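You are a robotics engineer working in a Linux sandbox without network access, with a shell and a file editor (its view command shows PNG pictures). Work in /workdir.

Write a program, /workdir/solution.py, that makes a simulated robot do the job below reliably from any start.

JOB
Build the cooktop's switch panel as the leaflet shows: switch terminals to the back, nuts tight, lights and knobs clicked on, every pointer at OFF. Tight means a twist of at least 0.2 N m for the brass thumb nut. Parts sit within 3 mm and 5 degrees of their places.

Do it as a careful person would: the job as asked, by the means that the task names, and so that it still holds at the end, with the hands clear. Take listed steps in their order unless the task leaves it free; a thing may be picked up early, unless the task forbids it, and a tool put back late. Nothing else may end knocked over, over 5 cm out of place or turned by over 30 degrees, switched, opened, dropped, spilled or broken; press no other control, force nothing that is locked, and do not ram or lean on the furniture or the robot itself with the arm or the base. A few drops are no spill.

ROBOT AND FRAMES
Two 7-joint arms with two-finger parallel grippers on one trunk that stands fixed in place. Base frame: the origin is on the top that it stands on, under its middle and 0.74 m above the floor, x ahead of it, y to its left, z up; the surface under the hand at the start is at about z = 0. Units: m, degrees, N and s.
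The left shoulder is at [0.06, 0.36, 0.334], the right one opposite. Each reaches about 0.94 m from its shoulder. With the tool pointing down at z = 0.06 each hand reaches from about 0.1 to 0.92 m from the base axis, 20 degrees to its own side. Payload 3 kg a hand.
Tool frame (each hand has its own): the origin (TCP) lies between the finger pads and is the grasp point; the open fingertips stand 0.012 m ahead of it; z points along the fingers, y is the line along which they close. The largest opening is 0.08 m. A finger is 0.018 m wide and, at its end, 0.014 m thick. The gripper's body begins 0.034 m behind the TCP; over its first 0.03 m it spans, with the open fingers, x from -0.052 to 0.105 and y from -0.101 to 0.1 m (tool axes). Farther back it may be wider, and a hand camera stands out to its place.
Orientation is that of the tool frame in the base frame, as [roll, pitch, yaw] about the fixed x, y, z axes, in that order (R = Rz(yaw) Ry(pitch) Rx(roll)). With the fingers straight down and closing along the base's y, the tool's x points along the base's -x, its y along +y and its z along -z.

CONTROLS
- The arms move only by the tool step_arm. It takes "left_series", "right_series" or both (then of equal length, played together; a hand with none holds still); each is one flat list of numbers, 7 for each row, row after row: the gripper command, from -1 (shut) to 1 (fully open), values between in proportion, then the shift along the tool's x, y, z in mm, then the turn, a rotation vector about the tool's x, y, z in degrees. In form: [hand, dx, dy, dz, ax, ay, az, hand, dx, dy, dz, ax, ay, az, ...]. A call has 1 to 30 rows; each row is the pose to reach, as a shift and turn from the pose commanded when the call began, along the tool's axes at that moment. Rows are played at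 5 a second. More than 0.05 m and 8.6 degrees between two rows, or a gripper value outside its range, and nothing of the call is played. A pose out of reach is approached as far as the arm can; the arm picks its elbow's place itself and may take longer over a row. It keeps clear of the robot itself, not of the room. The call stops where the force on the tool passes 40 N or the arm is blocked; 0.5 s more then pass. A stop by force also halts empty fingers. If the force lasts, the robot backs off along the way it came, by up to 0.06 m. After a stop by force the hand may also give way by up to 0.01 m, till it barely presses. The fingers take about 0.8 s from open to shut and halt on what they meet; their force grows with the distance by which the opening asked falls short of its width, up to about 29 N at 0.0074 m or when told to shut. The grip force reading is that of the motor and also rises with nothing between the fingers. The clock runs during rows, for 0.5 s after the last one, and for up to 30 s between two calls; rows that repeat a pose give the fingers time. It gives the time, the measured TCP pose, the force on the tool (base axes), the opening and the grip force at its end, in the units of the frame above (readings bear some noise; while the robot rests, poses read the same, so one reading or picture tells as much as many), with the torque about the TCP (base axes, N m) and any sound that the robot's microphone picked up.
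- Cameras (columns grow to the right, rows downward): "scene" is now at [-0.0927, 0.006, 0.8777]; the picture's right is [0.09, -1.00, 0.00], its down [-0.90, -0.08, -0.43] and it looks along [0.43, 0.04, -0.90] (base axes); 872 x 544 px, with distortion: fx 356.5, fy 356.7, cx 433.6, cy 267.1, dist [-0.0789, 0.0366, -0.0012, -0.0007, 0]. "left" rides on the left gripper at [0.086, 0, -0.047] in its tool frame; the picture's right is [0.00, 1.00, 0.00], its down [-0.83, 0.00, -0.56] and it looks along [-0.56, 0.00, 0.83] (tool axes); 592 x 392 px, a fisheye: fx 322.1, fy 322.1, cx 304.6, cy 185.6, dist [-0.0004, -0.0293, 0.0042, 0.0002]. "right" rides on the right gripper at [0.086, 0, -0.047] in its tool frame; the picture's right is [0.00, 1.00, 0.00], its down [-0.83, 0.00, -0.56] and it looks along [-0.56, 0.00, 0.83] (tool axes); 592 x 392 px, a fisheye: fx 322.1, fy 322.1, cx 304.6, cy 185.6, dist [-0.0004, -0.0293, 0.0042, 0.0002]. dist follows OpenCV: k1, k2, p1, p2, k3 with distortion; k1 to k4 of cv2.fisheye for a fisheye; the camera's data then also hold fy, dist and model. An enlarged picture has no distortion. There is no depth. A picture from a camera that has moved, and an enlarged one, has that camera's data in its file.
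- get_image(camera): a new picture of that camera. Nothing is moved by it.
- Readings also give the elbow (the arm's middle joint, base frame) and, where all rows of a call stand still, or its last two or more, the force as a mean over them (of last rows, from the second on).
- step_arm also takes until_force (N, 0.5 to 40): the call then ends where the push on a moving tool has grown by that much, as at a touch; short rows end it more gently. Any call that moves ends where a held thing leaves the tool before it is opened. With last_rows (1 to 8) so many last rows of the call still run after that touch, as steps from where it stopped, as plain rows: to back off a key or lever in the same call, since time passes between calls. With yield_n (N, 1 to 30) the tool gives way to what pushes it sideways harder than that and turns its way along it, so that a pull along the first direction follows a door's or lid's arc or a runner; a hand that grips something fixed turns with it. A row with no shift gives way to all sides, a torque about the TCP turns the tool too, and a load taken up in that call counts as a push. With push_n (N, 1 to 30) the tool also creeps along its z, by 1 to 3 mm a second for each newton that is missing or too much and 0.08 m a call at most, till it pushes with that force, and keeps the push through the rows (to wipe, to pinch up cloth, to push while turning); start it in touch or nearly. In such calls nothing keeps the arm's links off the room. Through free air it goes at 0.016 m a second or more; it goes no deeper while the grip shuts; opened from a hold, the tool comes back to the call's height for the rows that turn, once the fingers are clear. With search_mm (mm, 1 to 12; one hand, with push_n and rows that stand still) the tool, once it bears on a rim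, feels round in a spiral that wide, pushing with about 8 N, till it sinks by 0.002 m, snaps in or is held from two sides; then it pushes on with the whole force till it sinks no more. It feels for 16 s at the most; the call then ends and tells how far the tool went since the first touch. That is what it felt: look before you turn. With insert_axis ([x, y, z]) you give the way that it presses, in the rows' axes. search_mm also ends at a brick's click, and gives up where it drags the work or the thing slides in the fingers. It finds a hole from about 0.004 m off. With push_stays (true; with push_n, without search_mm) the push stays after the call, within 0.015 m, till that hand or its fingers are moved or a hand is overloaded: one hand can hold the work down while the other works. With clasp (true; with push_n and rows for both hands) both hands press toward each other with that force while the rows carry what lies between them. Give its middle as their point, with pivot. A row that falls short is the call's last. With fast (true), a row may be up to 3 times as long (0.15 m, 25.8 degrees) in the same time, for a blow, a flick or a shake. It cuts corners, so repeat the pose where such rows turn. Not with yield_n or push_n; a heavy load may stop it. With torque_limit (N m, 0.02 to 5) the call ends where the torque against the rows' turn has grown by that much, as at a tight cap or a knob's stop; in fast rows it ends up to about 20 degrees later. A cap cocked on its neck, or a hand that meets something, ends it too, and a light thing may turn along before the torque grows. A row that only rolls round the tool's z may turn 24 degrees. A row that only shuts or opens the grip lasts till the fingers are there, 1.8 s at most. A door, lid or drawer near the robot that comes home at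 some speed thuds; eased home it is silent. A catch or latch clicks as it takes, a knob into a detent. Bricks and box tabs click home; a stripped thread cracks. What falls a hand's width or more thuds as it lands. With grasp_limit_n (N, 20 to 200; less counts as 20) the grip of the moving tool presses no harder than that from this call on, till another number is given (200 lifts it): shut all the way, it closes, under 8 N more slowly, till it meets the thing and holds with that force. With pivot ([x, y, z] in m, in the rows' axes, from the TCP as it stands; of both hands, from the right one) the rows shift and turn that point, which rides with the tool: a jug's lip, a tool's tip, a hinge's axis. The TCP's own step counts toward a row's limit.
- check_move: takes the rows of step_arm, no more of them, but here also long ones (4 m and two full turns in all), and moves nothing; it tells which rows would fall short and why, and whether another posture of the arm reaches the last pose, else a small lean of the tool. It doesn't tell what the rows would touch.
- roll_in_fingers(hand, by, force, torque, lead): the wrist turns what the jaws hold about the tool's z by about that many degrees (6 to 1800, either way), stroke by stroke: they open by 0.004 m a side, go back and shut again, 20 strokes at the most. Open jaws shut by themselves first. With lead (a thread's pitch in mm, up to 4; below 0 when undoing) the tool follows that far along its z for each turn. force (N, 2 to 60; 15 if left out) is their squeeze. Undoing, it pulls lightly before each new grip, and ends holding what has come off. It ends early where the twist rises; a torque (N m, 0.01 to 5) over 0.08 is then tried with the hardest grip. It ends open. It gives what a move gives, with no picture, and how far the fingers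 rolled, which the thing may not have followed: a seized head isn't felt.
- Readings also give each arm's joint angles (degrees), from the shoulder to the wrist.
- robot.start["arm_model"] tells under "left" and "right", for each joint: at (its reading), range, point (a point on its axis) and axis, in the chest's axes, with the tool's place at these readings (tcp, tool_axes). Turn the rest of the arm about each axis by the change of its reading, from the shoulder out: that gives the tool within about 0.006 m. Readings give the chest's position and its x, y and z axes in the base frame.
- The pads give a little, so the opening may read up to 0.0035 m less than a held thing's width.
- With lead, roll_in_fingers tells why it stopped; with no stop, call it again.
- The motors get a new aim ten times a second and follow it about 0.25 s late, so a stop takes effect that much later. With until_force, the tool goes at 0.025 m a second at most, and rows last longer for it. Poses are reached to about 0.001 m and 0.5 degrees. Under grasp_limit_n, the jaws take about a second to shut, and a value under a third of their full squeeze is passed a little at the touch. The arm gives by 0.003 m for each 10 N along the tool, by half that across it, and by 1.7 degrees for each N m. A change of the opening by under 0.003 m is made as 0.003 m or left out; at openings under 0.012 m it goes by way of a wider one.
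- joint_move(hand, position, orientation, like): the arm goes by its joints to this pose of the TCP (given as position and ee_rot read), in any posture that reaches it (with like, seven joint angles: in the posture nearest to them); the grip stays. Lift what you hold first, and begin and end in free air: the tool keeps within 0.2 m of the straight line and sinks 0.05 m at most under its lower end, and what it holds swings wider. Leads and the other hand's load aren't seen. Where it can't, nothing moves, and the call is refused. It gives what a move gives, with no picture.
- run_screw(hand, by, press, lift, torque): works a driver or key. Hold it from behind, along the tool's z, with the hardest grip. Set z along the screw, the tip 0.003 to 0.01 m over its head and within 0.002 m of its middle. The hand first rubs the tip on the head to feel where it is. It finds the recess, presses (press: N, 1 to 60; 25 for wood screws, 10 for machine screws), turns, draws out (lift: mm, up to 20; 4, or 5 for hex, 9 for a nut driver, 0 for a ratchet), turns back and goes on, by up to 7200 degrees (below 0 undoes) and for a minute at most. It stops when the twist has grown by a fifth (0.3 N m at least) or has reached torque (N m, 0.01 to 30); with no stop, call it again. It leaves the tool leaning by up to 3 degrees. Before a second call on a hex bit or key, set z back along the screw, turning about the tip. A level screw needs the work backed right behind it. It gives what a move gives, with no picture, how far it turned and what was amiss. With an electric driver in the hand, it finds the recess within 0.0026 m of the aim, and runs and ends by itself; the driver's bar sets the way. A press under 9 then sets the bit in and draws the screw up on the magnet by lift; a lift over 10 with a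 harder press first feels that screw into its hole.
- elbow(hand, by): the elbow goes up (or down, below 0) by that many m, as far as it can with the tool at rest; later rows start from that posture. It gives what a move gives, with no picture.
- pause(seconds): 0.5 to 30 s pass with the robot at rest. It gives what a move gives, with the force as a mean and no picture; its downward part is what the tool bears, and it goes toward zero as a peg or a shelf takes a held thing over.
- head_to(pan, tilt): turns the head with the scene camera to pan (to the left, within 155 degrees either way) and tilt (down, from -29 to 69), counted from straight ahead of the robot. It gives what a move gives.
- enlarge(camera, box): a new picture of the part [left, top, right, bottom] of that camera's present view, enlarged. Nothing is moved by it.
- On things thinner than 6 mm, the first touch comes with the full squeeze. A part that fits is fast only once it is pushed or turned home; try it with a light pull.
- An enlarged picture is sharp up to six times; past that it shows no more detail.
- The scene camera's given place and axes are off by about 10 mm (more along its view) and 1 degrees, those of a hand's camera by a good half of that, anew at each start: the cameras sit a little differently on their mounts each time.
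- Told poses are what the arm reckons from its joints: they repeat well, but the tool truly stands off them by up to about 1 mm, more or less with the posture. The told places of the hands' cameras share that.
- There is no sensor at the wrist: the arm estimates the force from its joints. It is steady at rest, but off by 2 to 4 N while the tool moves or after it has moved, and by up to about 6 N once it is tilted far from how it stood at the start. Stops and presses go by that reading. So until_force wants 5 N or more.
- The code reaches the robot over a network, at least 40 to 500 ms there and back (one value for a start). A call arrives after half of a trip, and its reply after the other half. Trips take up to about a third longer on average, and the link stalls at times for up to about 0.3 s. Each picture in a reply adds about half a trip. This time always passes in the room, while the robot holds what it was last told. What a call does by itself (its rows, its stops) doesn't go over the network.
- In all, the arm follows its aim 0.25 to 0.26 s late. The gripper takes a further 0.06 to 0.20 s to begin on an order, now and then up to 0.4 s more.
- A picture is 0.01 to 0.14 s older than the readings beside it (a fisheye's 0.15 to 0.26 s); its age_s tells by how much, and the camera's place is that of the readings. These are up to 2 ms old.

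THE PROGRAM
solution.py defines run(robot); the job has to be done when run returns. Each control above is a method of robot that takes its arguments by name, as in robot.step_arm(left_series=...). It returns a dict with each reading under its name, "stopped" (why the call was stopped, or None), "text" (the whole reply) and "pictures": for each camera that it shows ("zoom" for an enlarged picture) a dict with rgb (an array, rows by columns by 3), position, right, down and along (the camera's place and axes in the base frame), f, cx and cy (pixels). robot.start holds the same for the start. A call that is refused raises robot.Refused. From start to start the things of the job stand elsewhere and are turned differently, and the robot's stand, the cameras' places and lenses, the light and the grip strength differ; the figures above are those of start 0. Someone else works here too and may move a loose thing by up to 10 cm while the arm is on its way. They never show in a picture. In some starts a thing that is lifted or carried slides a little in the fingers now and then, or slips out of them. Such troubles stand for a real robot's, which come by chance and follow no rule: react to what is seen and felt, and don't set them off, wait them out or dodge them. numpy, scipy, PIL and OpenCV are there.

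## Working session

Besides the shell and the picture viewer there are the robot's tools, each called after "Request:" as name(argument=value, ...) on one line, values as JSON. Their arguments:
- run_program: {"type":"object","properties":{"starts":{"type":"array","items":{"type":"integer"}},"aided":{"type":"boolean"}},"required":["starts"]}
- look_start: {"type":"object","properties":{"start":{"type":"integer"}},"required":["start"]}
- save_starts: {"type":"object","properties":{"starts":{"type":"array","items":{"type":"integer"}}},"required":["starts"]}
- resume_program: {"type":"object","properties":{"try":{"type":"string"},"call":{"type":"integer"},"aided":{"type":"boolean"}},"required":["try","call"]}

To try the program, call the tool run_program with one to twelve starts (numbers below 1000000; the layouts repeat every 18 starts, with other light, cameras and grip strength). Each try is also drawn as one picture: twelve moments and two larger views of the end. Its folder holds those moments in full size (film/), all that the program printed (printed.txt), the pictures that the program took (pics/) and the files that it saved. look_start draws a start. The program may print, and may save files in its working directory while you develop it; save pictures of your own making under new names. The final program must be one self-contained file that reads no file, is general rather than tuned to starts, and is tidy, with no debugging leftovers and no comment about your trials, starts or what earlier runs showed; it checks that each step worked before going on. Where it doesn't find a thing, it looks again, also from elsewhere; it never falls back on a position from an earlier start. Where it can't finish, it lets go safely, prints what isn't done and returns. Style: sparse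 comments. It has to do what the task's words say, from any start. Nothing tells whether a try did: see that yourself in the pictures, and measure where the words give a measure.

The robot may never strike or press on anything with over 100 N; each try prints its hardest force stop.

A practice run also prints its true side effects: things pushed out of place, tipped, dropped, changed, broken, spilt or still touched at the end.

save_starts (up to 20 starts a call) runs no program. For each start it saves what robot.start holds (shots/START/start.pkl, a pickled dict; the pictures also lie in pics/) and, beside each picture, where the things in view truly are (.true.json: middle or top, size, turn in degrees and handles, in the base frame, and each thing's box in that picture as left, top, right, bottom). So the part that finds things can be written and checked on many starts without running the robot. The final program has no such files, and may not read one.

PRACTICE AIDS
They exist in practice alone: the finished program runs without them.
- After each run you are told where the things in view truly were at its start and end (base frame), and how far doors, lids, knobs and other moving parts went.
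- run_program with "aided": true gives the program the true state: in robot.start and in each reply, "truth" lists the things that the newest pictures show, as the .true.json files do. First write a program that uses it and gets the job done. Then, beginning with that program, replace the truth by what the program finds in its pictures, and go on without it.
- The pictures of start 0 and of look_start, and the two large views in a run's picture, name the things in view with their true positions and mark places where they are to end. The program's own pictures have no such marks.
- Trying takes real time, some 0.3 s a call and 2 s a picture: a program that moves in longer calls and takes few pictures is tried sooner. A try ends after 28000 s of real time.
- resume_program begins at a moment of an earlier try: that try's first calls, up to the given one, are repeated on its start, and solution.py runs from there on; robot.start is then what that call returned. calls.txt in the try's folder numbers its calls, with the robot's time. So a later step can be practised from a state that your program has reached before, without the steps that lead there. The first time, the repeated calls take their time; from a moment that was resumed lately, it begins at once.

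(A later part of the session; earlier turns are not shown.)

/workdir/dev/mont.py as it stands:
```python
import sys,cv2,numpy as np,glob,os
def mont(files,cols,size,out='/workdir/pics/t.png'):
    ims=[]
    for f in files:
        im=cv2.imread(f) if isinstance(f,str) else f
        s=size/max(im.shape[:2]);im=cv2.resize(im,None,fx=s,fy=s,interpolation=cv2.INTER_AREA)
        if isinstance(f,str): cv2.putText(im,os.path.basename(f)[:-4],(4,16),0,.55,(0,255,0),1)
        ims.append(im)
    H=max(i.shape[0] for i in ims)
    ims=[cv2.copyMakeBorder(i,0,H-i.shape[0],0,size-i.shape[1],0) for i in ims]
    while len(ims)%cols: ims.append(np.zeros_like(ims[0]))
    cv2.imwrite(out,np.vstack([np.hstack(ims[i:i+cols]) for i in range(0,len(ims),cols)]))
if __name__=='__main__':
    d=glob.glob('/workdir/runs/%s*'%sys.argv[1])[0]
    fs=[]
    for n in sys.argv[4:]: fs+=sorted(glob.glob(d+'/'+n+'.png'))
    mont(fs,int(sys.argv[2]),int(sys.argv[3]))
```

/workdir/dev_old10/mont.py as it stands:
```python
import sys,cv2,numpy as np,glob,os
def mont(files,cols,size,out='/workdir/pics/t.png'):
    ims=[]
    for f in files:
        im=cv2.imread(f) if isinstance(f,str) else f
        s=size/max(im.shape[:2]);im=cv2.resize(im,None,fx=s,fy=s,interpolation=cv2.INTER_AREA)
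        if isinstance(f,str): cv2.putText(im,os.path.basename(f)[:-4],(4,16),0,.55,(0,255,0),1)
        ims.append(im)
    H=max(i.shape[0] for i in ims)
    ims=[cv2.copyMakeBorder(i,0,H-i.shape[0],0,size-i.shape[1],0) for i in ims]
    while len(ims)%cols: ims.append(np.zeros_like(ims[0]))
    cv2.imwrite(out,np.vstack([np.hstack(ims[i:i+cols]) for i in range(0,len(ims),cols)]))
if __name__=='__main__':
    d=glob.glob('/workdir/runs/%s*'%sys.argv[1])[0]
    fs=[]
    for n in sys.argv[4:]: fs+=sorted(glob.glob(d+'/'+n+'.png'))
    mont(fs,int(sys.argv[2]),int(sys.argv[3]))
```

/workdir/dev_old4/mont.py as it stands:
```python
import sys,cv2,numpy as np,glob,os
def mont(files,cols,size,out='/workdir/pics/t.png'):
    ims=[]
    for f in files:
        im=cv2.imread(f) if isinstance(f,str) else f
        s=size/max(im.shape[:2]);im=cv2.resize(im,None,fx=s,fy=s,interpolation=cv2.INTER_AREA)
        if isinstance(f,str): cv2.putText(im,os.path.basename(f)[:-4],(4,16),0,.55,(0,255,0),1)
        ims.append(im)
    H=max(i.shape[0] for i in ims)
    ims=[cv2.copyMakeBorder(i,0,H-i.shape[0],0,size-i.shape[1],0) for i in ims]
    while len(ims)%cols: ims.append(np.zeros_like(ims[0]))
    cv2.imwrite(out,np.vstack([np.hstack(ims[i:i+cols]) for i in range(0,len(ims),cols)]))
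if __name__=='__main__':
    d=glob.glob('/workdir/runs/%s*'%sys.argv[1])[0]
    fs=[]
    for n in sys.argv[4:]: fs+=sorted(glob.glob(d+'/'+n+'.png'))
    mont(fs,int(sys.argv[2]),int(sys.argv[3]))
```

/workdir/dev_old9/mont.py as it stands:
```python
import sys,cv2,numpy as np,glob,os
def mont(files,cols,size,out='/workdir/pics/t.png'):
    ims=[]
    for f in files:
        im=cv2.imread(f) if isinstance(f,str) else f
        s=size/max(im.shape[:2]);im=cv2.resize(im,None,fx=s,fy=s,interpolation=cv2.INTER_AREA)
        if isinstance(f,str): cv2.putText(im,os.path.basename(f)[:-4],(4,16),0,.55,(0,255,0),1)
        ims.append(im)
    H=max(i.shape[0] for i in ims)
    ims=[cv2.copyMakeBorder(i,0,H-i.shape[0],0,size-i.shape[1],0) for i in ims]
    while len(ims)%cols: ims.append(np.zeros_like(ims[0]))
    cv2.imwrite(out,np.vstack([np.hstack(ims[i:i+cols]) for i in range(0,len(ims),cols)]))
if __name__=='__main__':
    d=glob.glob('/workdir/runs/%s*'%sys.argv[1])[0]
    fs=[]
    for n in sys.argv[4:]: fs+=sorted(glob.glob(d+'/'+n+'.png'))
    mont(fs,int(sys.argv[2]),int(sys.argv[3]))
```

```bash
cd /workdir; cat dev/sight.py
```

```text
from view import *


# ----------------------------------------------------------------- looking

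NEEDED = {"brown switch": 2, "white switch": 2, "plate": 1, "nut": 2, "red light": 1, "orange light": 1,
          "ring": 4, "knob": 4}
LOOSE = [(SWITCH, 0), (PLATE, 16), (NUT, 0), (RING, 0), (KNOB, 0), (LYING_LIGHT, 0), (HOLDER, 0)]
HOLES = [shift(0, y, 20) for y in (-22, 22)]
KINDS = {name: kind for name in NEEDED for kind in (SWITCH, PLATE, NUT, LIGHT, RING, KNOB) if kind.name in name}
TELLTALES = {NUT: "brass", RING: "black", LIGHT: "lamp"}
SURE, LIKELY = 0.8, 0.55  # scores of a part that is located in several views
SKINS = {SWITCH: "solid", PLATE: "grey", KNOB: "grey", **TELLTALES}


def leeway(kind, length, angle):
    """A twist within the plane that a part rests on."""
    round_ = kind.symmetric and kind is not LYING_LIGHT
    return length, length, 0, 0, 0, 0 if round_ else min(angle, 100 * length / np.ptp(kind.cloud[:, 1]))


def overlap(a, b):
    return any((abs(carry(inv(p.pose), q.pose[:3, 3])[:2] - p.kind.middle) < p.kind.half + 5).all()
               for p, q in ((a, b), (b, a))) and {a.kind, b.kind} not in ({HOLDER, LIGHT}, {PLATE, REST})


def recognise(view, kind, pose):
    """The part that a likely pose shows, fitted to its edges."""
    pose, support = fit([view], kind, pose, leeway(kind, 3, 10))
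    place = np.array([[*pose[:2, 3], heading(pose[:3, 0]) + yaw] for yaw in (0, 90, 180, 270)])
    scores = view.likeness(kind, place, pose[2, 3])
    if kind is SWITCH:
        fits = [fit([view], kind, pose @ turn("z", yaw), leeway(kind, 1.5, 3)) for yaw in (0, 90, 180, 270)]
        best = np.argmax(scores * [share for _, share in fits])
        (pose, support), scores = fits[best], scores[best:]
    if not leeway(kind, 1, 1)[5]:
        pose = shift(*pose[:3, 3])
    part = Part(kind, pose, score=np.sqrt(scores[0]) * support)
    if kind is SWITCH:
        housing = np.vstack([kind.looks[1][2]] + [around((-22, 22), (-20, 20), 4) + [0, 0, z] for z in (8, 14, 20)])
        housing = housing[~np.any([s.hides(carry(inv(pose), view.pose[:3, 3]), housing) for s in kind.solids], 0)]
        tint = view.tint(carry(pose, housing)) - view.tint(carry(pose, around((-40, 40), (-40, 40), 4)))
        part.colour = "white" if tint @ (-2, 2, 1) > 0.1 else "brown"
    elif kind in (LIGHT, LYING_LIGHT):
        part.colour = "red" if view.share("red", carry(pose, kind.looks[0][2])) > 0.5 else "orange"
    return part


def face_up(views, kind, pose):
    """A ring is alike on both sides. The plate is aligned by its red circle, and counts as face down without it."""
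    over = shift(z=kind.solids[0].top) @ turn("x", 180)
    pose = pose @ over if kind in (RING, PLATE) and tilt(pose) > 90 else pose
    if kind is not PLATE:
        return pose
    poses = [pose @ shift(0, y) @ turn("z", yaw) for y in range(-200, 200, 2) for yaw in BOTH_WAYS]
    circles, surrounds = (np.array([carry(p, circle(r, 3, 17, LAMPS["red"])) for p in poses]) for r in (8, 11.5))
    reds = np.max([np.nan_to_num(view.sample(view.colours["brown"], circles)
                                 * view.sample(view.colours["grey"], surrounds)).mean(1) for view in views], 0)
    return poses[reds.argmax()] if reds.max() > 0.25 else pose @ over


class Sight(Planner):
    """Keeps track of where the parts are."""

    def __init__(self, robot):
        super().__init__(robot)
        self.lenses, self.mounts, self.panels = {}, {}, {}
        self.errors = {camera: np.zeros(6) for camera in ("scene", "left", "right")}
        self.leaflet = None
        self.wanted, self.examined = NEEDED, []

    def picture(self, camera):
        self.lenses[camera] = view = View(self.call("get_image", camera=camera)["pictures"][camera])
        view.pose = view.told @ twist(self.errors[camera])
        return view

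    def look(self, arm, point, radii, screens=()):
        """An enlarged picture of a box around a point, from an arm's camera or else the head's."""
        camera = arm.side if arm else "scene"
        if arm:
            self.call("pause", seconds=0.5)  # pictures lag behind an arm that is still settling
        lens = self.lenses.get(camera) or self.picture(camera)
        if arm:
            lens.told = arm.pose @ self.mounts.setdefault(camera, inv(arm.pose) @ lens.told)
            screens = [*screens] + [box(*zip(low, high)).moved(arm.pose)
                                    for low, high, _ in zip(*hand_boxes(arm.gap))][:6]
        corners = point + np.multiply(radii, list(itertools.product((-1, 0, 1), repeat=3)))
        pixels = np.clip(lens.project(corners, lens.told @ twist(self.errors[camera])), 0, lens.size)
        if np.ptp(pixels, axis=0).min() < 20:
            raise Trouble("what is to be looked at is out of view")
        frame = np.r_[pixels.min(0), pixels.max(0)].astype(int).tolist()
        view = View(self.call("enlarge", camera=camera, box=frame)["pictures"]["zoom"], screens)
        view.pose, view.postures = view.told @ twist(self.errors[camera]), [arm.joints for arm in self.arms]
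        view.cast = lens.cast
        return view

    def blocked(self, eye, points, postures):
        """Which points the robot's own body hides from an eye."""
        balls = np.vstack([POLE[:8, 1:5]] + [np.c_[arm.balls(joints), arm.body[:, 4]][arm.body[:, 0] < 7]
                                           for arm, joints in zip(self.arms, postures)])
        ways, to_balls = points - eye, balls[:, :3] - eye
        along = np.clip(ways @ to_balls.T / (ways ** 2).sum(1)[:, None], 0, 1)
        return (norm(along[..., None] * ways[:, None] - to_balls, axis=2) < balls[:, 3] + 8).any(1)

    def vantage(self, arms, point, distance, yaws, best_lean=10):
        """The easiest way to point a hand at a point from a distance."""
        for leans in ((best_lean,), (-best_lean, 30), (45,)):
            ways = []
            for arm, yaw, lean in itertools.product(arms, yaws, leans):
                tool = shift(*point) @ turn("z", yaw) @ DOWN @ turn("y", lean) @ shift(z=-distance)
                way = arm.lowest(tool) > TRAVEL_FLOOR and self.way_along(arm, [tool])
                if way:
                    postures = [way.joints if a is arm else way.beside for a in self.arms]
                    if not self.blocked(carry(tool, (86, 0, -47)), np.array([point]), postures)[0]:
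                        way.cost += 0.15 * abs(way.joints - arm.joints).max()
                        ways.append(way)
            if ways:
                return cheapest(ways)
        return None

    def correct(self, camera, sightings, pose, doubt):
        """Fits a camera's place on its mount, and the pose of what it saw, to traced edges."""
        def misfit(v):
            moved = pose @ shift(*v[6:8]) @ turn("z", v[8])
            return np.concatenate([v / doubt] + [view.misfit(traced, moved, view.told @ twist(v[:6]))
                                                 * 8 / np.sqrt(len(traced[0])) for view, traced in sightings])

        v = least_squares(misfit, np.r_[self.errors[camera], 0, 0, 0]).x
        self.errors[camera] = v[:6]
        return pose @ shift(*v[6:8]) @ turn("z", v[8])

    def calibrate(self, arm, part):
        """Finds how the hand's camera sits by looking at a part from several sides; gives the part's pose."""
        pose, sightings = part.pose, []
        radii = np.r_[part.kind.half + 25, 20]
        for yaw in sorted(range(0, 360, 45), key=lambda yaw: (yaw + 45) % 360):
            count = len(sightings)
            aside = (0, 1, -1)[count % 3] * 0.3 * part.kind.half[1]
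            way = self.vantage([arm], carry(pose, (0, aside, 15)), (110, 190)[count % 2] if count else 270, [yaw])
            try:
                if not way:
                    continue
                self.enter(way)
                view = self.look(arm, pose[:3, 3], np.minimum(radii, 110) if count else radii + 45)
            except Trouble:
                continue
            seen = pose
            if not count:
                hits = view.find(part.kind, *((c - 210, c + 210) for c in pose[:2, 3]), pose[2, 3])
                seen = next((hit for score, hit in hits if score > 0.1 and apart(hit, pose)[0] < 90), pose)
            seen, _ = fit([view], part.kind, seen, np.add(leeway(part.kind, 9, 6), (0, 0, 9, 0, 0, 0)))
            seen, support = fit([view], part.kind, seen, (1.5, 1.5, 1.5, 1, 1, 1))
            if support > 0.45:
                sightings.append((view, view.trace(part.kind, seen)))
                if not count:
                    pose = shift(*seen[:2, 3], pose[2, 3]) @ turn("z", heading(seen[:3, 0]))
                pose = self.correct(arm.side, sightings, pose, [6, 6, 6, 0.6, 0.6, 0.6, 99, 99, 99])
        return pose if len(sightings) > 2 else None

    def prepare(self, arm, part=None):
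        """Calibrates an arm's camera before its first use: on the panel if it gets there, else on a part."""
        if arm.side in self.panels:
            return
        seen = self.calibrate(arm, self.panel)
        if seen is None and (part is None or self.calibrate(arm, part) is None):
            raise Trouble(f"the {arm.side} camera could not be calibrated")
        self.panels[arm.side] = self.panel.pose if seen is None else seen

    def stow(self):
        for arm in sorted(self.arms, key=lambda arm: arm.parking is not None):
            self.travel(arm, STOWED)

    def find_panel(self):
        self.stow()
        for pan, tilt in ((-10, 62), (-35, 60), (20, 64), (-10, 50)):
            self.call("head_to", pan=pan, tilt=tilt)
            hits = self.picture("scene").find(PANEL, (0, 700), (-1000, 1000))
            if hits and hits[0][0] > 0.06:
                view = self.look(None, hits[0][1][:3, 3], (130, 230, 20))
                pose, support = fit([view], PANEL, hits[0][1], leeway(PANEL, 5, 2))
                if support > 0.4:
                    self.panel = Part(PANEL, pose, fixed=True)
                    self.parts.append(self.panel)
                    return view.trace(PANEL, pose), view
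        raise Trouble("the panel was not found")

    def find_leaflet(self, view):
        view.pose = view.told @ twist(self.errors["scene"])
        guess = np.r_[carry(self.panel.pose, (260, 0, 0))[:2], heading(self.panel.pose[:3, 0])]
        (x, y, yaw), _ = best_of(lambda places: view.likeness(LEAFLET, places, 0), guess, (130, 190, 20), 6000, 5)
        self.leaflet = fit([view], LEAFLET, shift(x, y) @ turn("z", yaw), leeway(LEAFLET, 8, 2))[0]
        self.furnish(self.panel.pose, self.leaflet)

    def orient(self):
        """Finds the panel, and by it how the head's camera sits."""
        traced, view = self.find_panel()
        self.find_leaflet(self.lenses["scene"])
        tiles = self.tiles()
        arms = sorted(self.arms, key=lambda arm: abs(norm(self.panel.spot - arm.shoulder[:2]) - 480))
        self.prepare(arms[0])
        self.panel.pose = self.panels[arms[0].side]
        if norm(self.panel.spot - arms[1].shoulder[:2]) < 780:
            with contextlib.suppress(Trouble):
                self.prepare(arms[1])
        self.correct("scene", [(view, traced)], self.panel.pose, [10, 10, 12, 1, 1, 0.6, 0.2, 0.2, 0.05])
        self.find_leaflet(self.lenses["scene"])
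        return self.survey(tiles)

    def tiles(self):
        centres = carry(self.panel.pose, [(x, y, 0) for y in (0, 330, -400) for x in (190, -130)])
        return [(self.look(None, centre, (225, 230, 10)), centre) for centre in centres]

    def survey(self, tiles):
        """Notes what the head's pictures show; gives the spots of the bench that they leave unseen."""
        for view, centre in tiles:
            view.pose = view.told @ twist(self.errors["scene"])
            self.note(view, centre, 260)
        spots = self.spots()
        hidden = [self.blocked(view.pose[:3, 3], spots + step, view.postures) for step in circle(25, 0, count=4)]
        return spots[np.any(hidden, 0)]

    def spots(self):
        spots = carry(self.panel.pose, area(WORK_X, WORK_Y, 0, 30))
        return spots[np.min([norm(spots[:, :2] - arm.shoulder[:2], axis=1) for arm in self.arms], 0) > 105]

    def on_bench(self, point):
        x, y, _ = carry(inv(self.panel.pose), point)
        depth, side, _ = carry(inv(self.leaflet), point)
        return (WORK_X[0] - 30 < x < WORK_X[1] + 50 and WORK_Y[0] < y < WORK_Y[1] + 80
                and (depth < 0 or abs(side) > 210))

    def note(self, view, centre, radius):
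        """Updates the list of parts from a picture; gives those that it shows."""
        xs, ys = ((c - radius, c + radius) for c in centre[:2])
        hits = [(kind, Part(kind, pose)) for kind, z in LOOSE + [(PLATE, 0)] * bool(view.screens)
                for score, pose in view.find(kind, xs, ys, z) if score > 0.2]
        seen = [recognise(view, kind, hit.pose) for kind, hit in hits
                if self.on_bench(hit.pose[:3, 3])
                and not any((p.fixed or p.stray) and overlap(p, hit) for p in self.parts)]
        for holder in [p for p in seen + self.parts if p.kind is HOLDER and p.score > 0.35]:
            for hole in (holder.pose @ hole for hole in HOLES):
                if view.share("lamp", carry(hole, LIGHT.looks[0][2])) > 0.4:
                    seen.append(recognise(view, LIGHT, hole))
        shown = []
        for part in sorted(seen, key=lambda part: -part.score):
            if part.score < 0.35 or any(overlap(part, other) for other in shown):
                continue
            rivals = [other for other in self.parts if overlap(part, other)]
            same = next((other for other in rivals if other.kind is part.kind), None)
            if same and (view.screens or part.score > same.score):
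                same.pose, same.colour, same.score = part.pose, part.colour, part.score
            elif not same and all(part.score > other.score for other in rivals):
                self.parts = [other for other in self.parts if other not in rivals] + [part]
                same = part
            shown += [same] if same else []
        self.parts = [part for part in self.parts if part.fixed or part in shown
                      or norm(part.spot - centre[:2]) > radius or not self.gone(view, part)]
        return shown

    def gone(self, view, part):
        """Whether a hand's picture shows bare bench in place of a part."""
        points = carry(part.pose, part.kind.looks[0][2])
        return (view.screens and part.kind is not HOLDER and not part.stray and not view.hidden(points).any()
                and view.shows(view.project(points), 20).all() and view.share("wood", points) > 0.8)

    def count(self, name):
        return sum(part.name == name for part in self.parts)

    def missing(self):
        return any(self.count(name) < count for name, count in self.wanted.items())

    def evidence(self, view, name):
        """For each pixel: up to 1 where something unknown shows, -1 on bare bench, 0 where that cannot be told."""
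        kind, wood = KINDS[name], view.colours["wood"]
        known = view.silhouette(self.scenery + [solid for part in self.parts for solid in part.solids])
        alike = view.silhouette(view.screens + [s for part in self.parts if part.kind is kind for s in part.solids])
        telltale = ramp(view.colours[TELLTALES[kind]], 0.4, 0.9) if kind in TELLTALES else 0
        odd = np.maximum(telltale, 0.4 if kind in TELLTALES else 1)
        return np.where(alike, 0, np.where(known, telltale - 0.5 * wood, odd * (1 - wood) - wood)).astype(np.float32)

    def suspects(self, views, name, centre, radius, heights):
        """Points where pictures show something unknown of a part's size, the likeliest first."""
        ticks = [np.arange(c - radius, c + radius, 2.0) for c in centre[:2]]
        grid = np.stack(np.meshgrid(*ticks, heights), -1).transpose(2, 0, 1, 3)
        maps, size = [self.evidence(view, name) for view in views], min(norm(KINDS[name].half), 26)
        blobs = []
        for level in grid:
            plan = np.mean([np.nan_to_num(view.sample(m, level)) for view, m in zip(views, maps)], 0).clip(0)
            blobs.append(cv2.GaussianBlur(plan, (0, 0), size / 4) - cv2.GaussianBlur(plan, (0, 0), size * 0.7))
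        level, blobs = np.argmax(blobs, 0), np.max(blobs, 0)
        rows, columns = np.nonzero((blobs > 0.1) & (blobs == cv2.dilate(blobs, np.ones((15, 15)))))
        points = grid[level[rows, columns], rows, columns][np.argsort(-blobs[rows, columns])]
        hidden = self.blocked(views[0].pose[:3, 3], points, views[0].postures)
        return [point for point in points[~hidden] if self.on_bench(point)]

    def locate(self, views, name, point, guess):
        """The best pose for a part that lies anyhow near a point, and how well it matches."""
        kind, things = KINDS[name], cKDTree(self.cloud())
        maps = [self.evidence(view, name) for view in views]
        cloud = np.vstack([solid.filling() for solid in kind.solids if solid.top > solid.low]) - kind.centre
        cloud = cloud[::len(cloud) // 150 + 1]
        swing = np.minimum(1000 / np.ptp(cloud, axis=0)[[1, 0, 1]], 16)

        def inside(trials):
            points = cloud @ Rotation.from_rotvec(-trials[:, 3:], degrees=True).as_matrix() + trials[:, None, :3]
            seen = np.mean([np.nan_to_num(view.sample(m, points)).mean(1) for view, m in zip(views, maps)], 0)
            return seen + 0.05 * np.minimum(points[..., 2].min(1), 0)

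        def refined(middle):
            pose = middle @ shift(*-kind.centre)
            for scale in (1, 0.4):
                pose, support = fit(views, kind, pose, scale * np.r_[4, 4, 4, swing], pose @ shift(*kind.centre))
                pose = face_up(views, kind, pose) if scale == 1 else pose
            middle = pose @ shift(*kind.centre)
            return support + 0.3 * inside(untwist(middle)[None])[0], middle

        def judged(middle):
            part = Part(kind, middle @ shift(*-kind.centre))
            lowest, skin = part.cloud[:, 2].min(), carry(part.pose, kind.solids[0].filling())
            afloat = min(lowest, things.query(part.cloud)[0].min() - 4) > 3
            if lowest < -3 or afloat or (kind is PLATE and tilt(part.pose) > 90):
                return part.pose, 0
            score = np.mean([fit([view], kind, part.pose, (0.7, 0.7, 0.7, 0, 0, 0))[1] * view.explained(m, part.solids)
                             * ramp(view.share(SKINS[kind], skin), 0, 0.25) for view, m in zip(views, maps)])
            return part.pose, score + 0.3 * inside(untwist(middle)[None])[0]

        seeds = [best_of(inside, np.r_[suspect, v], (8, 8, 8, 50, 50, 50), 150, 14, 0.8)
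                 for suspect in self.suspects(views, name, point, 80, np.arange(5, 76, 6.0))[:2]
                 for v in Rotation.random(24, 0).as_rotvec(degrees=True)]
        starts = [twist(seed) for seed, _ in sorted(seeds, key=lambda seed: -seed[1])[:14]]
        if guess is not None:
            middle = guess @ shift(*kind.centre)
            starts += [middle] + [shift(*self.random.normal(0, 10, 2), -self.random.uniform(0, middle[2, 3])) @ middle
                                  @ twist(np.r_[0, 0, 0, self.random.normal(0, swing)]) for _ in range(8)]
        for view in views:
            view.screens += [solid for part in self.parts for solid in part.solids if solid.top > solid.low
                             and norm(solid.vertices() - point, axis=1).min() < 70 + 130 * (part.kind is PLATE)]
        best, found = (None, 0), []
        for _ in range(5):
            found = sorted(found + [refined(start) for start in starts], key=lambda hit: -hit[0])
            found = [hit for i, hit in enumerate(found)
                     if all(max(apart(hit[1], other[1]) / np.array([2, 8])) > 1 for other in found[:i])][:4]
            best = max([best] + [judged(middle) for _, middle in found], key=lambda hit: hit[1])
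            if best[1] > SURE or not found:
                break
            flips = [np.eye(4)] * 2 + [turn(axis, angle) for axis, angle in (("z", 90), ("z", 180), ("x", 180))]
            starts = [middle @ twist(self.random.normal(0, np.r_[4, 4, 4, 0.8 * swing])) @ flip
                      for _, middle in found[:3] for flip in flips]
        return best

    def examine(self, name, point, guess=None):
        """Looks at a point from three sides, and gives the part of that name if it lies there."""
        kind, views = KINDS[name], []
        radius = 190 if kind is PLATE else 70
        for yaw in (0, 120, 240):
            way = self.vantage(self.arms, point, 75 + radius, yaw + np.array([-30, 0, 30]), -12)
            with contextlib.suppress(Trouble):
                if way:
                    self.enter(way)
                    self.grip(way.arm, 80)
                    views.append(self.look(way.arm, point, (radius, radius, 30)))
        pose, score = self.locate(views, name, point, guess) if len(views) > 1 else (None, 0)
        if score < LIKELY:
            return None
        lowest = carry(pose, kind.cloud)[:, 2].min()
        if (kind.unrest(pose) < 2.5 and abs(abs(lowest - 8) - 8) < 3 if kind is PLATE
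                else kind.unrest(pose) < 12 and lowest < 3):
            for view in views:
                for part in self.note(view, pose[:2, 3], 100 if kind is PLATE else 40):
                    if part.kind.name == kind.name and norm(part.spot - pose[:2, 3]) < 12:
                        part.colour = name.removesuffix(kind.name).strip()
                        return part
        if kind.symmetric:
            pose = pose @ turn("z", heading(pose[2]))
        if kind is LIGHT and kind.unrest(pose) < 30:
            kind, pose = LYING_LIGHT, pose @ inv(LYING)
        self.parts.append(Part(kind, pose, name.removesuffix(kind.name).strip(), stray=True))
        return self.parts[-1]

    def follow(self, view, name, centre, radius):
        """Examines what is unknown in a picture, as long as a part is missing."""
        for point in self.suspects([view], name, centre, radius, [10.0])[:3]:
            if self.missing() and all(norm(point - other) > 30 for other in self.examined):
                self.examined.append(point)
                self.examine(name, point)

    def sweep(self, spots, views, lost=None):
        """Looks at spots of the bench with the hands' cameras till nothing is missing; lost may lie anyhow."""
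        for _ in range(views):
            if not self.missing() or not len(spots):
                break
            near = norm(spots[:, None] - spots, axis=2) < 130
            point = spots[near.sum(1).argmax()]
            done = norm(spots - point, axis=1) < 45
            way = self.vantage(self.arms, point, 240, self.random.uniform(0, 45) + np.arange(0, 360, 45))
            try:
                if way:
                    self.enter(way)
                    self.grip(way.arm, 80)
                    view = self.look(way.arm, point, (150, 150, 10))
                    around_ = [spots + step for step in circle(25, 10, count=4)]
                    done |= (norm(spots - point, axis=1) < 190) & np.all(
                        [view.shows(view.project(s)) & ~view.hidden(s)
                         & ~self.blocked(view.pose[:3, 3], s, view.postures) for s in around_], 0)
                    if lost:
                        self.follow(view, lost, point, 220)
                    if self.missing():
                        self.note(view, point, 220)
            except Trouble as trouble:
                print(f"A look failed: {trouble}.")
            spots = spots[~done]

    def search(self, name, last_seen):
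        """Looks for one more part: around its last pose, then from the head, then all over from the hands."""
        self.wanted, self.examined, spots = {name: self.count(name) + 1}, [], self.spots()
        if last_seen is not None:
            point = carry(last_seen, KINDS[name].centre) * [1, 1, 0.4]
            self.examine(name, point, last_seen)
            self.sweep(spots[norm(spots - point, axis=1) < 160], 3, name)
        if self.missing():
            self.stow()
            tiles = self.tiles()
            unseen = self.survey(tiles)
            self.sweep(unseen, 6)
            for view, centre in tiles:
                self.follow(view, name, centre, 240)
            self.sweep(unseen, 8, name)
            self.sweep(spots, 25, name)
```

```bash
cd /workdir; cat dev/view.py; sed -n 200,270p dev/parts.py
```

```text
from plan import *


# ---------------------------------------------------------------- pictures

class View:
    """A picture and the camera that took it; screens are solids in the way."""

    def __init__(self, picture, screens=()):
        self.rgb, self.screens, self.postures = picture["rgb"], list(screens), []
        self.size = np.array(self.rgb.shape[1::-1])
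        self.focus = np.array([picture["f"], picture.get("fy", picture["f"])])
        self.centre = np.array([picture["cx"], picture["cy"]])
        self.model, self.dist = picture.get("model"), picture.get("dist")
        axes = Rotation.from_matrix(np.stack([picture[k] for k in ("right", "down", "along")], 1)).as_matrix()
        self.told = self.pose = pose_of(np.array(picture["position"]) * 1000, axes)
        self.smooth = cv2.GaussianBlur(self.rgb.astype(np.float32), (0, 0), 0.9)

    def project(self, points, pose=None):
        p = carry(inv(self.pose if pose is None else pose), points)
        x = p[..., :2] / np.maximum(p[..., 2:], 1)
        if self.model == "fisheye":
            r = norm(x, axis=-1, keepdims=True) + 1e-9
            t = np.arctan(r)
            x = x / r * t * np.polyval([*self.dist[::-1], 1], t * t)
        elif self.model == "radial":
            x = x * np.polyval([self.dist[1], self.dist[0], 1], (x * x).sum(-1, keepdims=True))
        return x * self.focus + self.centre

    def shows(self, pixels, margin=2):
        return ((pixels > margin) & (pixels < self.size - 1 - margin)).all(-1)

    def hidden(self, points):
        return np.any([np.zeros(len(points))] + [s.hides(self.pose[:3, 3], points, 1) for s in self.screens], 0)

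    def sample(self, image, points):
        """An image's values at a table of points; NaN outside it."""
        pixels = self.project(points).astype(np.float32)
        return cv2.remap(image, pixels, None, cv2.INTER_LINEAR, borderValue=np.nan)

    def silhouette(self, solids):
        mask = np.zeros(self.size[::-1], np.uint8)
        for points in (carry(inv(self.pose), solid.vertices()) for solid in solids):
            ahead, behind = points[points[:, 2] > 20], points[points[:, 2] <= 20][:, None]
            cuts = ahead + (behind - ahead) * (ahead[:, 2:] - 20) / (ahead - behind)[..., 2:]
            if len(ahead):
                pixels = self.project(np.vstack([ahead, *cuts]), np.eye(4))
                cv2.fillConvexPoly(mask, cv2.convexHull(pixels.astype(np.int32)), 1)
        return cv2.dilate(mask, np.ones((9, 9))) > 0

    def explained(self, evidence, solids):
        """How much of the evidence at and next to some solids they cover."""
        covered = self.silhouette(solids)
        near = cv2.distanceTransform(np.uint8(~covered), cv2.DIST_L2, 3) < 0.4 * np.sqrt(covered.sum())
        return (evidence[covered].clip(0).sum() + 1) / (evidence[near].clip(0).sum() + 2)

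    def hues(self):
        """The logarithms of red over green and of green over blue."""
        return -np.diff(np.log(self.smooth + 6), axis=2)

    def wood_hue(self, guess, window):
        hues = self.hues()
        woody = (abs(hues - guess - (0, 0.4 * window[1])) < window).all(2)
        return np.median(np.vstack([hues[woody], np.tile(guess, (3000, 1))]), 0).astype(np.float32)

    def cast(self):
        """The hue of the bench's wood in this camera."""
        return self.wood_hue(self.wood_hue((0.25, 0.45), (0.27, 0.35)), (0.1, 0.15))

    def colours(self):
        """How much each pixel is of each colour, judged against the bench's wood."""
        a, b = (self.hues() - self.wood_hue(self.cast, (0.16, 0.28))).transpose(2, 0, 1)
        green = np.log(self.smooth[..., 1] + 6)
        wood = ramp(np.hypot((a - 0.3 * b) / 0.12, b / 0.33), 1.3, 0.7)
        small = cv2.resize(np.dstack([wood * green, wood + 1e-4]), None, fx=0.1, fy=0.1, interpolation=cv2.INTER_AREA)
        small = cv2.GaussianBlur(small, (0, 0), 5)
        light = green - cv2.resize(small[..., 0] / small[..., 1], tuple(self.size))
        red = ramp(a - 0.45 * b, 0.15, 0.4)
        grey = ramp(b, -0.15, -0.35) * (1 - red)
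        brass = ramp(b, 0.15, 0.42)
        dark = ramp(light, -0.35, -0.75)
        lamp = np.maximum(ramp(a - 0.45 * b, 0.4, 0.7), brass * ramp(a, 0.15, 0.3))
        return {"wood": wood, "solid": 1 - wood, "grey": grey * ramp(light, -1.1, -0.7), "red": red, "lamp": lamp,
                "brass": brass * ramp(a, 0.35, 0.2), "brown": ramp(a - 0.45 * b, 0.1, 0.22),
                "black": (0.5 + 0.5 * dark) * ramp(b, -0.1, -0.3) * (1 - red), "hole": np.maximum(dark, lamp)}

    def share(self, colour, points):
        return np.nan_to_num(self.sample(self.colours[colour], points[None])).mean()

    def tint(self, points):
        """The typical colour at points, as logarithms."""
        pixels = np.clip(self.project(points), 0, self.size - 1).astype(int)
        return np.log(np.median(self.smooth[pixels[:, 1], pixels[:, 0]], 0) + 6)

    def likeness(self, kind, places, z):
        """How well places (x, y, yaw) of a kind of part match the picture."""
        axes, origins = spin("z", places[:, 2]).transpose(0, 2, 1), raised(places, z)[:, None]
        score = 1
        for colour, weight, points in kind.looks:
            points = points @ axes + origins
            if colour == "bench":
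                top = points + [0, 0, min(kind.height, 24)]
                values = np.fmax(self.sample(self.colours["wood"], points), self.sample(self.colours["wood"], top))
            else:
                values = self.sample(self.colours[colour], points)
            seen = np.maximum(np.isfinite(values).sum(1), 0.6 * values.shape[1])
            score = score * (0.02 + 0.98 * np.nansum(values, 1) / seen) ** weight
        return score

    def find(self, kind, xs, ys, z=0.0):
        """The likely poses of a kind of part within a part of the bench, with their scores."""
        colour, _, key = kind.looks[0]
        middle = key.mean(0)
        radius = norm(key - middle, axis=1).max() + 2
        grid = np.stack(np.meshgrid(np.arange(*xs, 2.0), np.arange(*ys, 2.0), [z + middle[2]]), -1)[:, :, 0]
        plan = np.nan_to_num(self.sample(self.colours[colour], grid))
        blobs = cv2.GaussianBlur(plan, (0, 0), radius / 3.2) - cv2.GaussianBlur(plan, (0, 0), radius)
        peaks = (blobs > 0.05) & (blobs == cv2.dilate(blobs, np.ones((7, 7))))
        found = []
        for peak in grid[peaks][np.argsort(-blobs[peaks])[:25]]:
            def places(trials):
                return np.c_[trials[:, :2] - (spin("z", trials[:, 2]) @ middle)[:, :2], trials[:, 2]]

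            best, score = best_of(lambda trials: self.likeness(kind, places(trials), z), raised(peak[None], 0)[0],
                                  (radius / 3 + 1, radius / 3 + 1, 180), enough=0.08)
            x, y, yaw = places(best[None])[0]
            if not self.hidden(peak[None])[0]:
                found.append((score, shift(x, y, z) @ turn("z", yaw)))
        return sorted(found, key=lambda hit: -hit[0])

    def outline(self, kind, pose):
        """The visible edges of a part: points in its frame, their pixels, normals and pixels per mm."""
        eye = carry(inv(pose), self.pose[:3, 3])
        points, ways = (np.vstack(e) for e in zip(*(solid.edges(eye) for solid in kind.solids)))
        world = carry(pose, points)
        pixels = self.project(world)
        along = self.project(carry(pose, points + 0.1 * ways)) - pixels
        seen = self.shows(pixels, 6) & ~self.hidden(world)
        for solid in kind.solids:
            seen &= ~solid.hides(eye, points)
        normals = along[:, ::-1] * [1, -1] / (norm(along, axis=1)[:, None] + 1e-9)
        scale = self.focus[0] / carry(inv(self.pose), world)[:, 2]
        return points[seen], pixels[seen], normals[seen], scale[seen]

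    def contrast(self, pixels, normals, steps, count):
        """The strength of an edge at so many steps to each side of each pixel."""
        across = np.arange(-count - 2, count + 3)[:, None] * (normals * steps[:, None])[:, None]
        values = cv2.remap(self.smooth, (pixels[:, None] + across).astype(np.float32), None, cv2.INTER_LINEAR,
                           borderMode=cv2.BORDER_REPLICATE)
        change = values[:, 4:] - values[:, :-4]
        return norm(change - 0.6 * change.mean(2, keepdims=True), axis=2)

    def trace(self, kind, pose, reach=0.6):
        """The picture's edges next to a part's: its points, the pixels found, normals, weights and share found."""
        points, pixels, normals, scale = self.outline(kind, pose)
        if len(points) < 12:
            return points, pixels, normals, 0 * scale, 0.0
        steps = np.maximum(scale * reach / 6, 0.4)
        strength = self.contrast(pixels, normals, steps, 6)
        peak, top = strength.argmax(1), strength.max(1)
        mass = np.maximum(strength - 0.6 * top[:, None], 0) * (abs(np.arange(13) - peak[:, None]) < 4) + 1e-9
        offsets = mass @ np.arange(-6, 7) / mass.sum(1)
        good = (abs(peak - 6) < 6) & (top > 4)
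        found = pixels + (offsets * steps)[:, None] * normals
        return points, found, normals, good / (steps * 6), np.mean(good & (abs(offsets) < 3.5))

    def misfit(self, traced, pose, camera=None):
        points, found, normals, weights, _ = traced
        return ((self.project(carry(pose, points), camera) - found) * normals).sum(1) * weights

    def profiles(self, kind, pose, nudged, spread):
        """A function that tells how much edge the outline meets after small moves; nudged: the poses after 0.01."""
        points, pixels, normals, scale = self.outline(kind, pose)
        if len(points) < 12:
            return lambda trials: np.zeros((len(trials), 1))
        rates = np.array([((self.project(carry(p, points)) - pixels) * normals).sum(1) * 100 for p in nudged])
        steps = np.maximum(scale * 0.12, 0.5)
        count = int(min(np.max(abs(rates).sum(0) * spread / steps), 150)) + 8
        strength = self.contrast(pixels, normals, steps, count)
        strength = cv2.GaussianBlur(strength / (strength + 12), (0, 1), 1 + count / 20)
        return lambda trials: strength[np.arange(len(points)),
                                       np.clip(np.round(trials @ rates / steps).astype(int) + count, 0, 2 * count)]


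def fit(views, kind, pose, freedom, frame=None):
    """Moves a pose, within a twist about frame, till the part's edges match; gives the share that do."""
    freedom = np.array(freedom, float)
    frame = pose if frame is None else frame

    def moved(v):
        return frame @ twist(v * freedom) @ inv(frame) @ pose

    def misfit(v):
        return np.concatenate([0.3 * v] + [view.misfit(traced, moved(v)) for view, traced in zip(views, traces)])

    v = np.zeros(6)
    for spread in (1, 0.3):
        profiles = [view.profiles(kind, moved(v), [moved(v + 0.01 * e) for e in np.eye(6)], spread) for view in views]
        v = v + best_of(lambda trials: sum(profile(trials).mean(1) for profile in profiles), np.zeros(6),
                        spread * (freedom > 0), 2500)[0]
    for _ in range(2):
        traces = [view.trace(kind, moved(v)) for view in views]
        v = least_squares(misfit, v, loss="cauchy", f_scale=0.3).x
    return moved(v), np.mean([view.trace(kind, moved(v))[4] for view in views])
     ("grey", 1, area((-28, 28), (168, 168), 14.5, 7)), ("grey", 1, area((-28, 28), (-168, -168), 14.5, 7)),
     ("wood", 2, around((-43, 43), (-185, 185), 16) + [0, 0, 11.5])])
HOLDER = Kind(
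    "holder", [box((-18, 18), (-40, 40), (0, 20))] + [drum(5, (20, 20), 0, y) for y in (-22, 22)],
    [("hole", 1, discs([2.5], 20, 0, 22, 6)), ("hole", 1, discs([2.5], 20, 0, -22, 6)),
     ("wood", 3, around((-14, 14), (-36, 36), 8) + [0, 0, 20])])
REST = Kind("plate rest", [box((-35, 35), (y - 6, y + 6), (0, 16)) for y in (-123, 123)]
            + [box((-8, 8), (-131, 131), (0, 10))])
SHEET = turn("y", 29 - 90)
LEAFLET = Kind(
    "leaflet", [box((0, 303), (-210, 210), (-1, 0)).moved(SHEET)],
    [("grey", 2, carry(SHEET, area((5, 125), (-204, 204), 0, 30))),
     ("wood", 2, area((-5, -5), (-200, 200), 0, 15)),
     ("wood", 1, np.vstack([carry(SHEET, area((0, 30), (y, y), 0, 10)) for y in (-217, 217)]))])


class Part:
    """fixed: it stays where it is; stray: it lies anyhow, after a fall."""

    def __init__(self, kind, pose, colour="", score=1.0, fixed=False, stray=False):
        self.kind, self.pose, self.colour, self.score, self.fixed, self.stray = kind, pose, colour, score, fixed, stray

    @property
    def spot(self):
        return self.pose[:2, 3]

    @property
    def name(self):
        return f"{self.colour} {self.kind.name}".strip()

    @property
    def solids(self):
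        return [solid.moved(self.pose) for solid in self.kind.solids]

    @property
    def cloud(self):
        return carry(self.pose, self.kind.cloud)

    def pinches(self):
        """Level frames at which a stray part can be pinched, with their widths and costs."""
        for pinch, width in {g.pinch.tobytes(): (self.pose @ g.pinch, g.width) for g in self.kind.grasps}.values():
            y = pinch[:3, 1]
            if abs(y[2]) < 0.45:
                x = np.cross(y, (0, 0, 1)) / norm(y[:2])
                cost = 100 * abs(y[2]) + 5 * norm((pinch - self.pose)[:2, 3]) / np.sqrt(width)
                yield pose_of(pinch[:3, 3], np.c_[x, y, np.cross(x, y)]), width, cost
        for yaw in range(0, 360, 15):
            pinch = shift(*self.solids[0].vertices().mean(0)) @ turn("z", yaw)
            x, y, z = carry(inv(pinch), self.cloud).T
            y = y[(abs(x) < 12) & (z > -5)]
            if np.ptp(y) < 63:
                yield pinch @ shift(0, (y.min() + y.max()) / 2), np.ptp(y), 150

    def edge_grasps(self):
        """Pinches on a stray plate's long edges, square or askew, with both edges within the pads."""
        roll = np.degrees(np.arcsin(self.pose[2, 0]))
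        for along, askew, low, yaw, room in itertools.product(
                (0, -33, 33, -66, 66), (0, roll / 2, roll, np.clip(roll, -11, 11)), (5, 0, -2.8), ACROSS, (16, 8)):
            rise = 29 * abs(np.sin(np.radians(askew)))
            if low + 2 * rise < 12 and self.pose[2, 2] > 0:
                pinch = shift(0, along, 1.5) @ turn("y", askew) @ shift(z=-low - rise) @ turn("z", yaw)
                yield Grasp(pinch, 58, False, 0, 0, room, 0.5 * abs(along) + (5 - low) ** 2 / 2)

    def grasps(self):
        if not self.stray:
            return self.kind.grasps
        if self.kind is PLATE:
            return list(self.edge_grasps())
        return [Grasp(inv(self.pose) @ shift(z=lift) @ pinch, width, False, lean, 0, room, cost + 5 * lift)
                for pinch, width, cost in self.pinches()
                for lift, lean, room in itertools.product((0, 3), (*LEANS, 55), (16, 8))]
```

```bash
cd /workdir; ls runs/064_start102/pics | grep png | tr '\n' ' ' | cut -c1-1500; echo; sed -n 150,168p runs/064_start102/calls.txt | cut -c1-50 | tr '\n' ';'
```

```text
000_left.png 000_right.png 000_scene.png 005_scene.png 006_zoom.png 007_zoom.png 008_zoom.png 009_zoom.png 010_zoom.png 011_zoom.png 012_zoom.png 017_right.png 018_zoom.png 022_zoom.png 025_zoom.png 029_zoom.png 032_zoom.png 036_zoom.png 039_zoom.png 043_zoom.png 052_left.png 053_zoom.png 057_zoom.png 060_zoom.png 064_zoom.png 068_zoom.png 072_zoom.png 075_zoom.png 079_zoom.png 084_zoom.png 092_zoom.png 098_zoom.png 106_zoom.png 111_zoom.png 119_zoom.png 126_zoom.png 134_zoom.png 143_zoom.png 148_zoom.png 152_zoom.png 160_zoom.png 166_zoom.png 173_zoom.png 179_zoom.png 187_zoom.png 198_zoom.png 201_zoom.png 204_zoom.png 208_zoom.png 211_zoom.png 214_zoom.png 218_zoom.png 222_zoom.png 226_zoom.png 227_zoom.png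 228_zoom.png 229_zoom.png 230_zoom.png 231_zoom.png 236_zoom.png 240_zoom.png 244_zoom.png 250_zoom.png 261_zoom.png 270_zoom.png 275_zoom.png 281_zoom.png 285_zoom.png 291_zoom.png 296_zoom.png 300_zoom.png 303_zoom.png 307_zoom.png 310_zoom.png 313_zoom.png 316_zoom.png 322_zoom.png 325_zoom.png 331_zoom.png 339_zoom.png 346_zoom.png 368_zoom.png 372_zoom.png 375_zoom.png 381_zoom.png 384_zoom.png 388_zoom.png 391_zoom.png 394_zoom.png 398_zoom.png 403_zoom.png 406_zoom.png 414_zoom.png 428_zoom.png 

150 233.2 s joint_move;151 233.3 s check_move;152 234.5 s pause;153 234.7 s enlarge;154 235.6 s check_move;155 236.8 s step_arm;156 238.1 s step_arm;157 240.0 s step_arm;158 241.6 s step_arm;159 242.7 s pause;160 242.9 s enlarge;161 244.2 s step_arm;162 244.8 s check_move;163 249.0 s step_arm;164 250.3 s step_arm;165 253.3 s joint_move;166 254.7 s joint_move;167 258.6 s joint_move;168 259.8 s step_arm;
```

```bash
cd /workdir; python dev/mont.py 064_start102 3 480 pics/187_zoom pics/198_zoom pics/201_zoom pics/204_zoom pics/208_zoom pics/211_zoom pics/214_zoom pics/218_zoom pics/222_zoom
```

```text
(no output)
```

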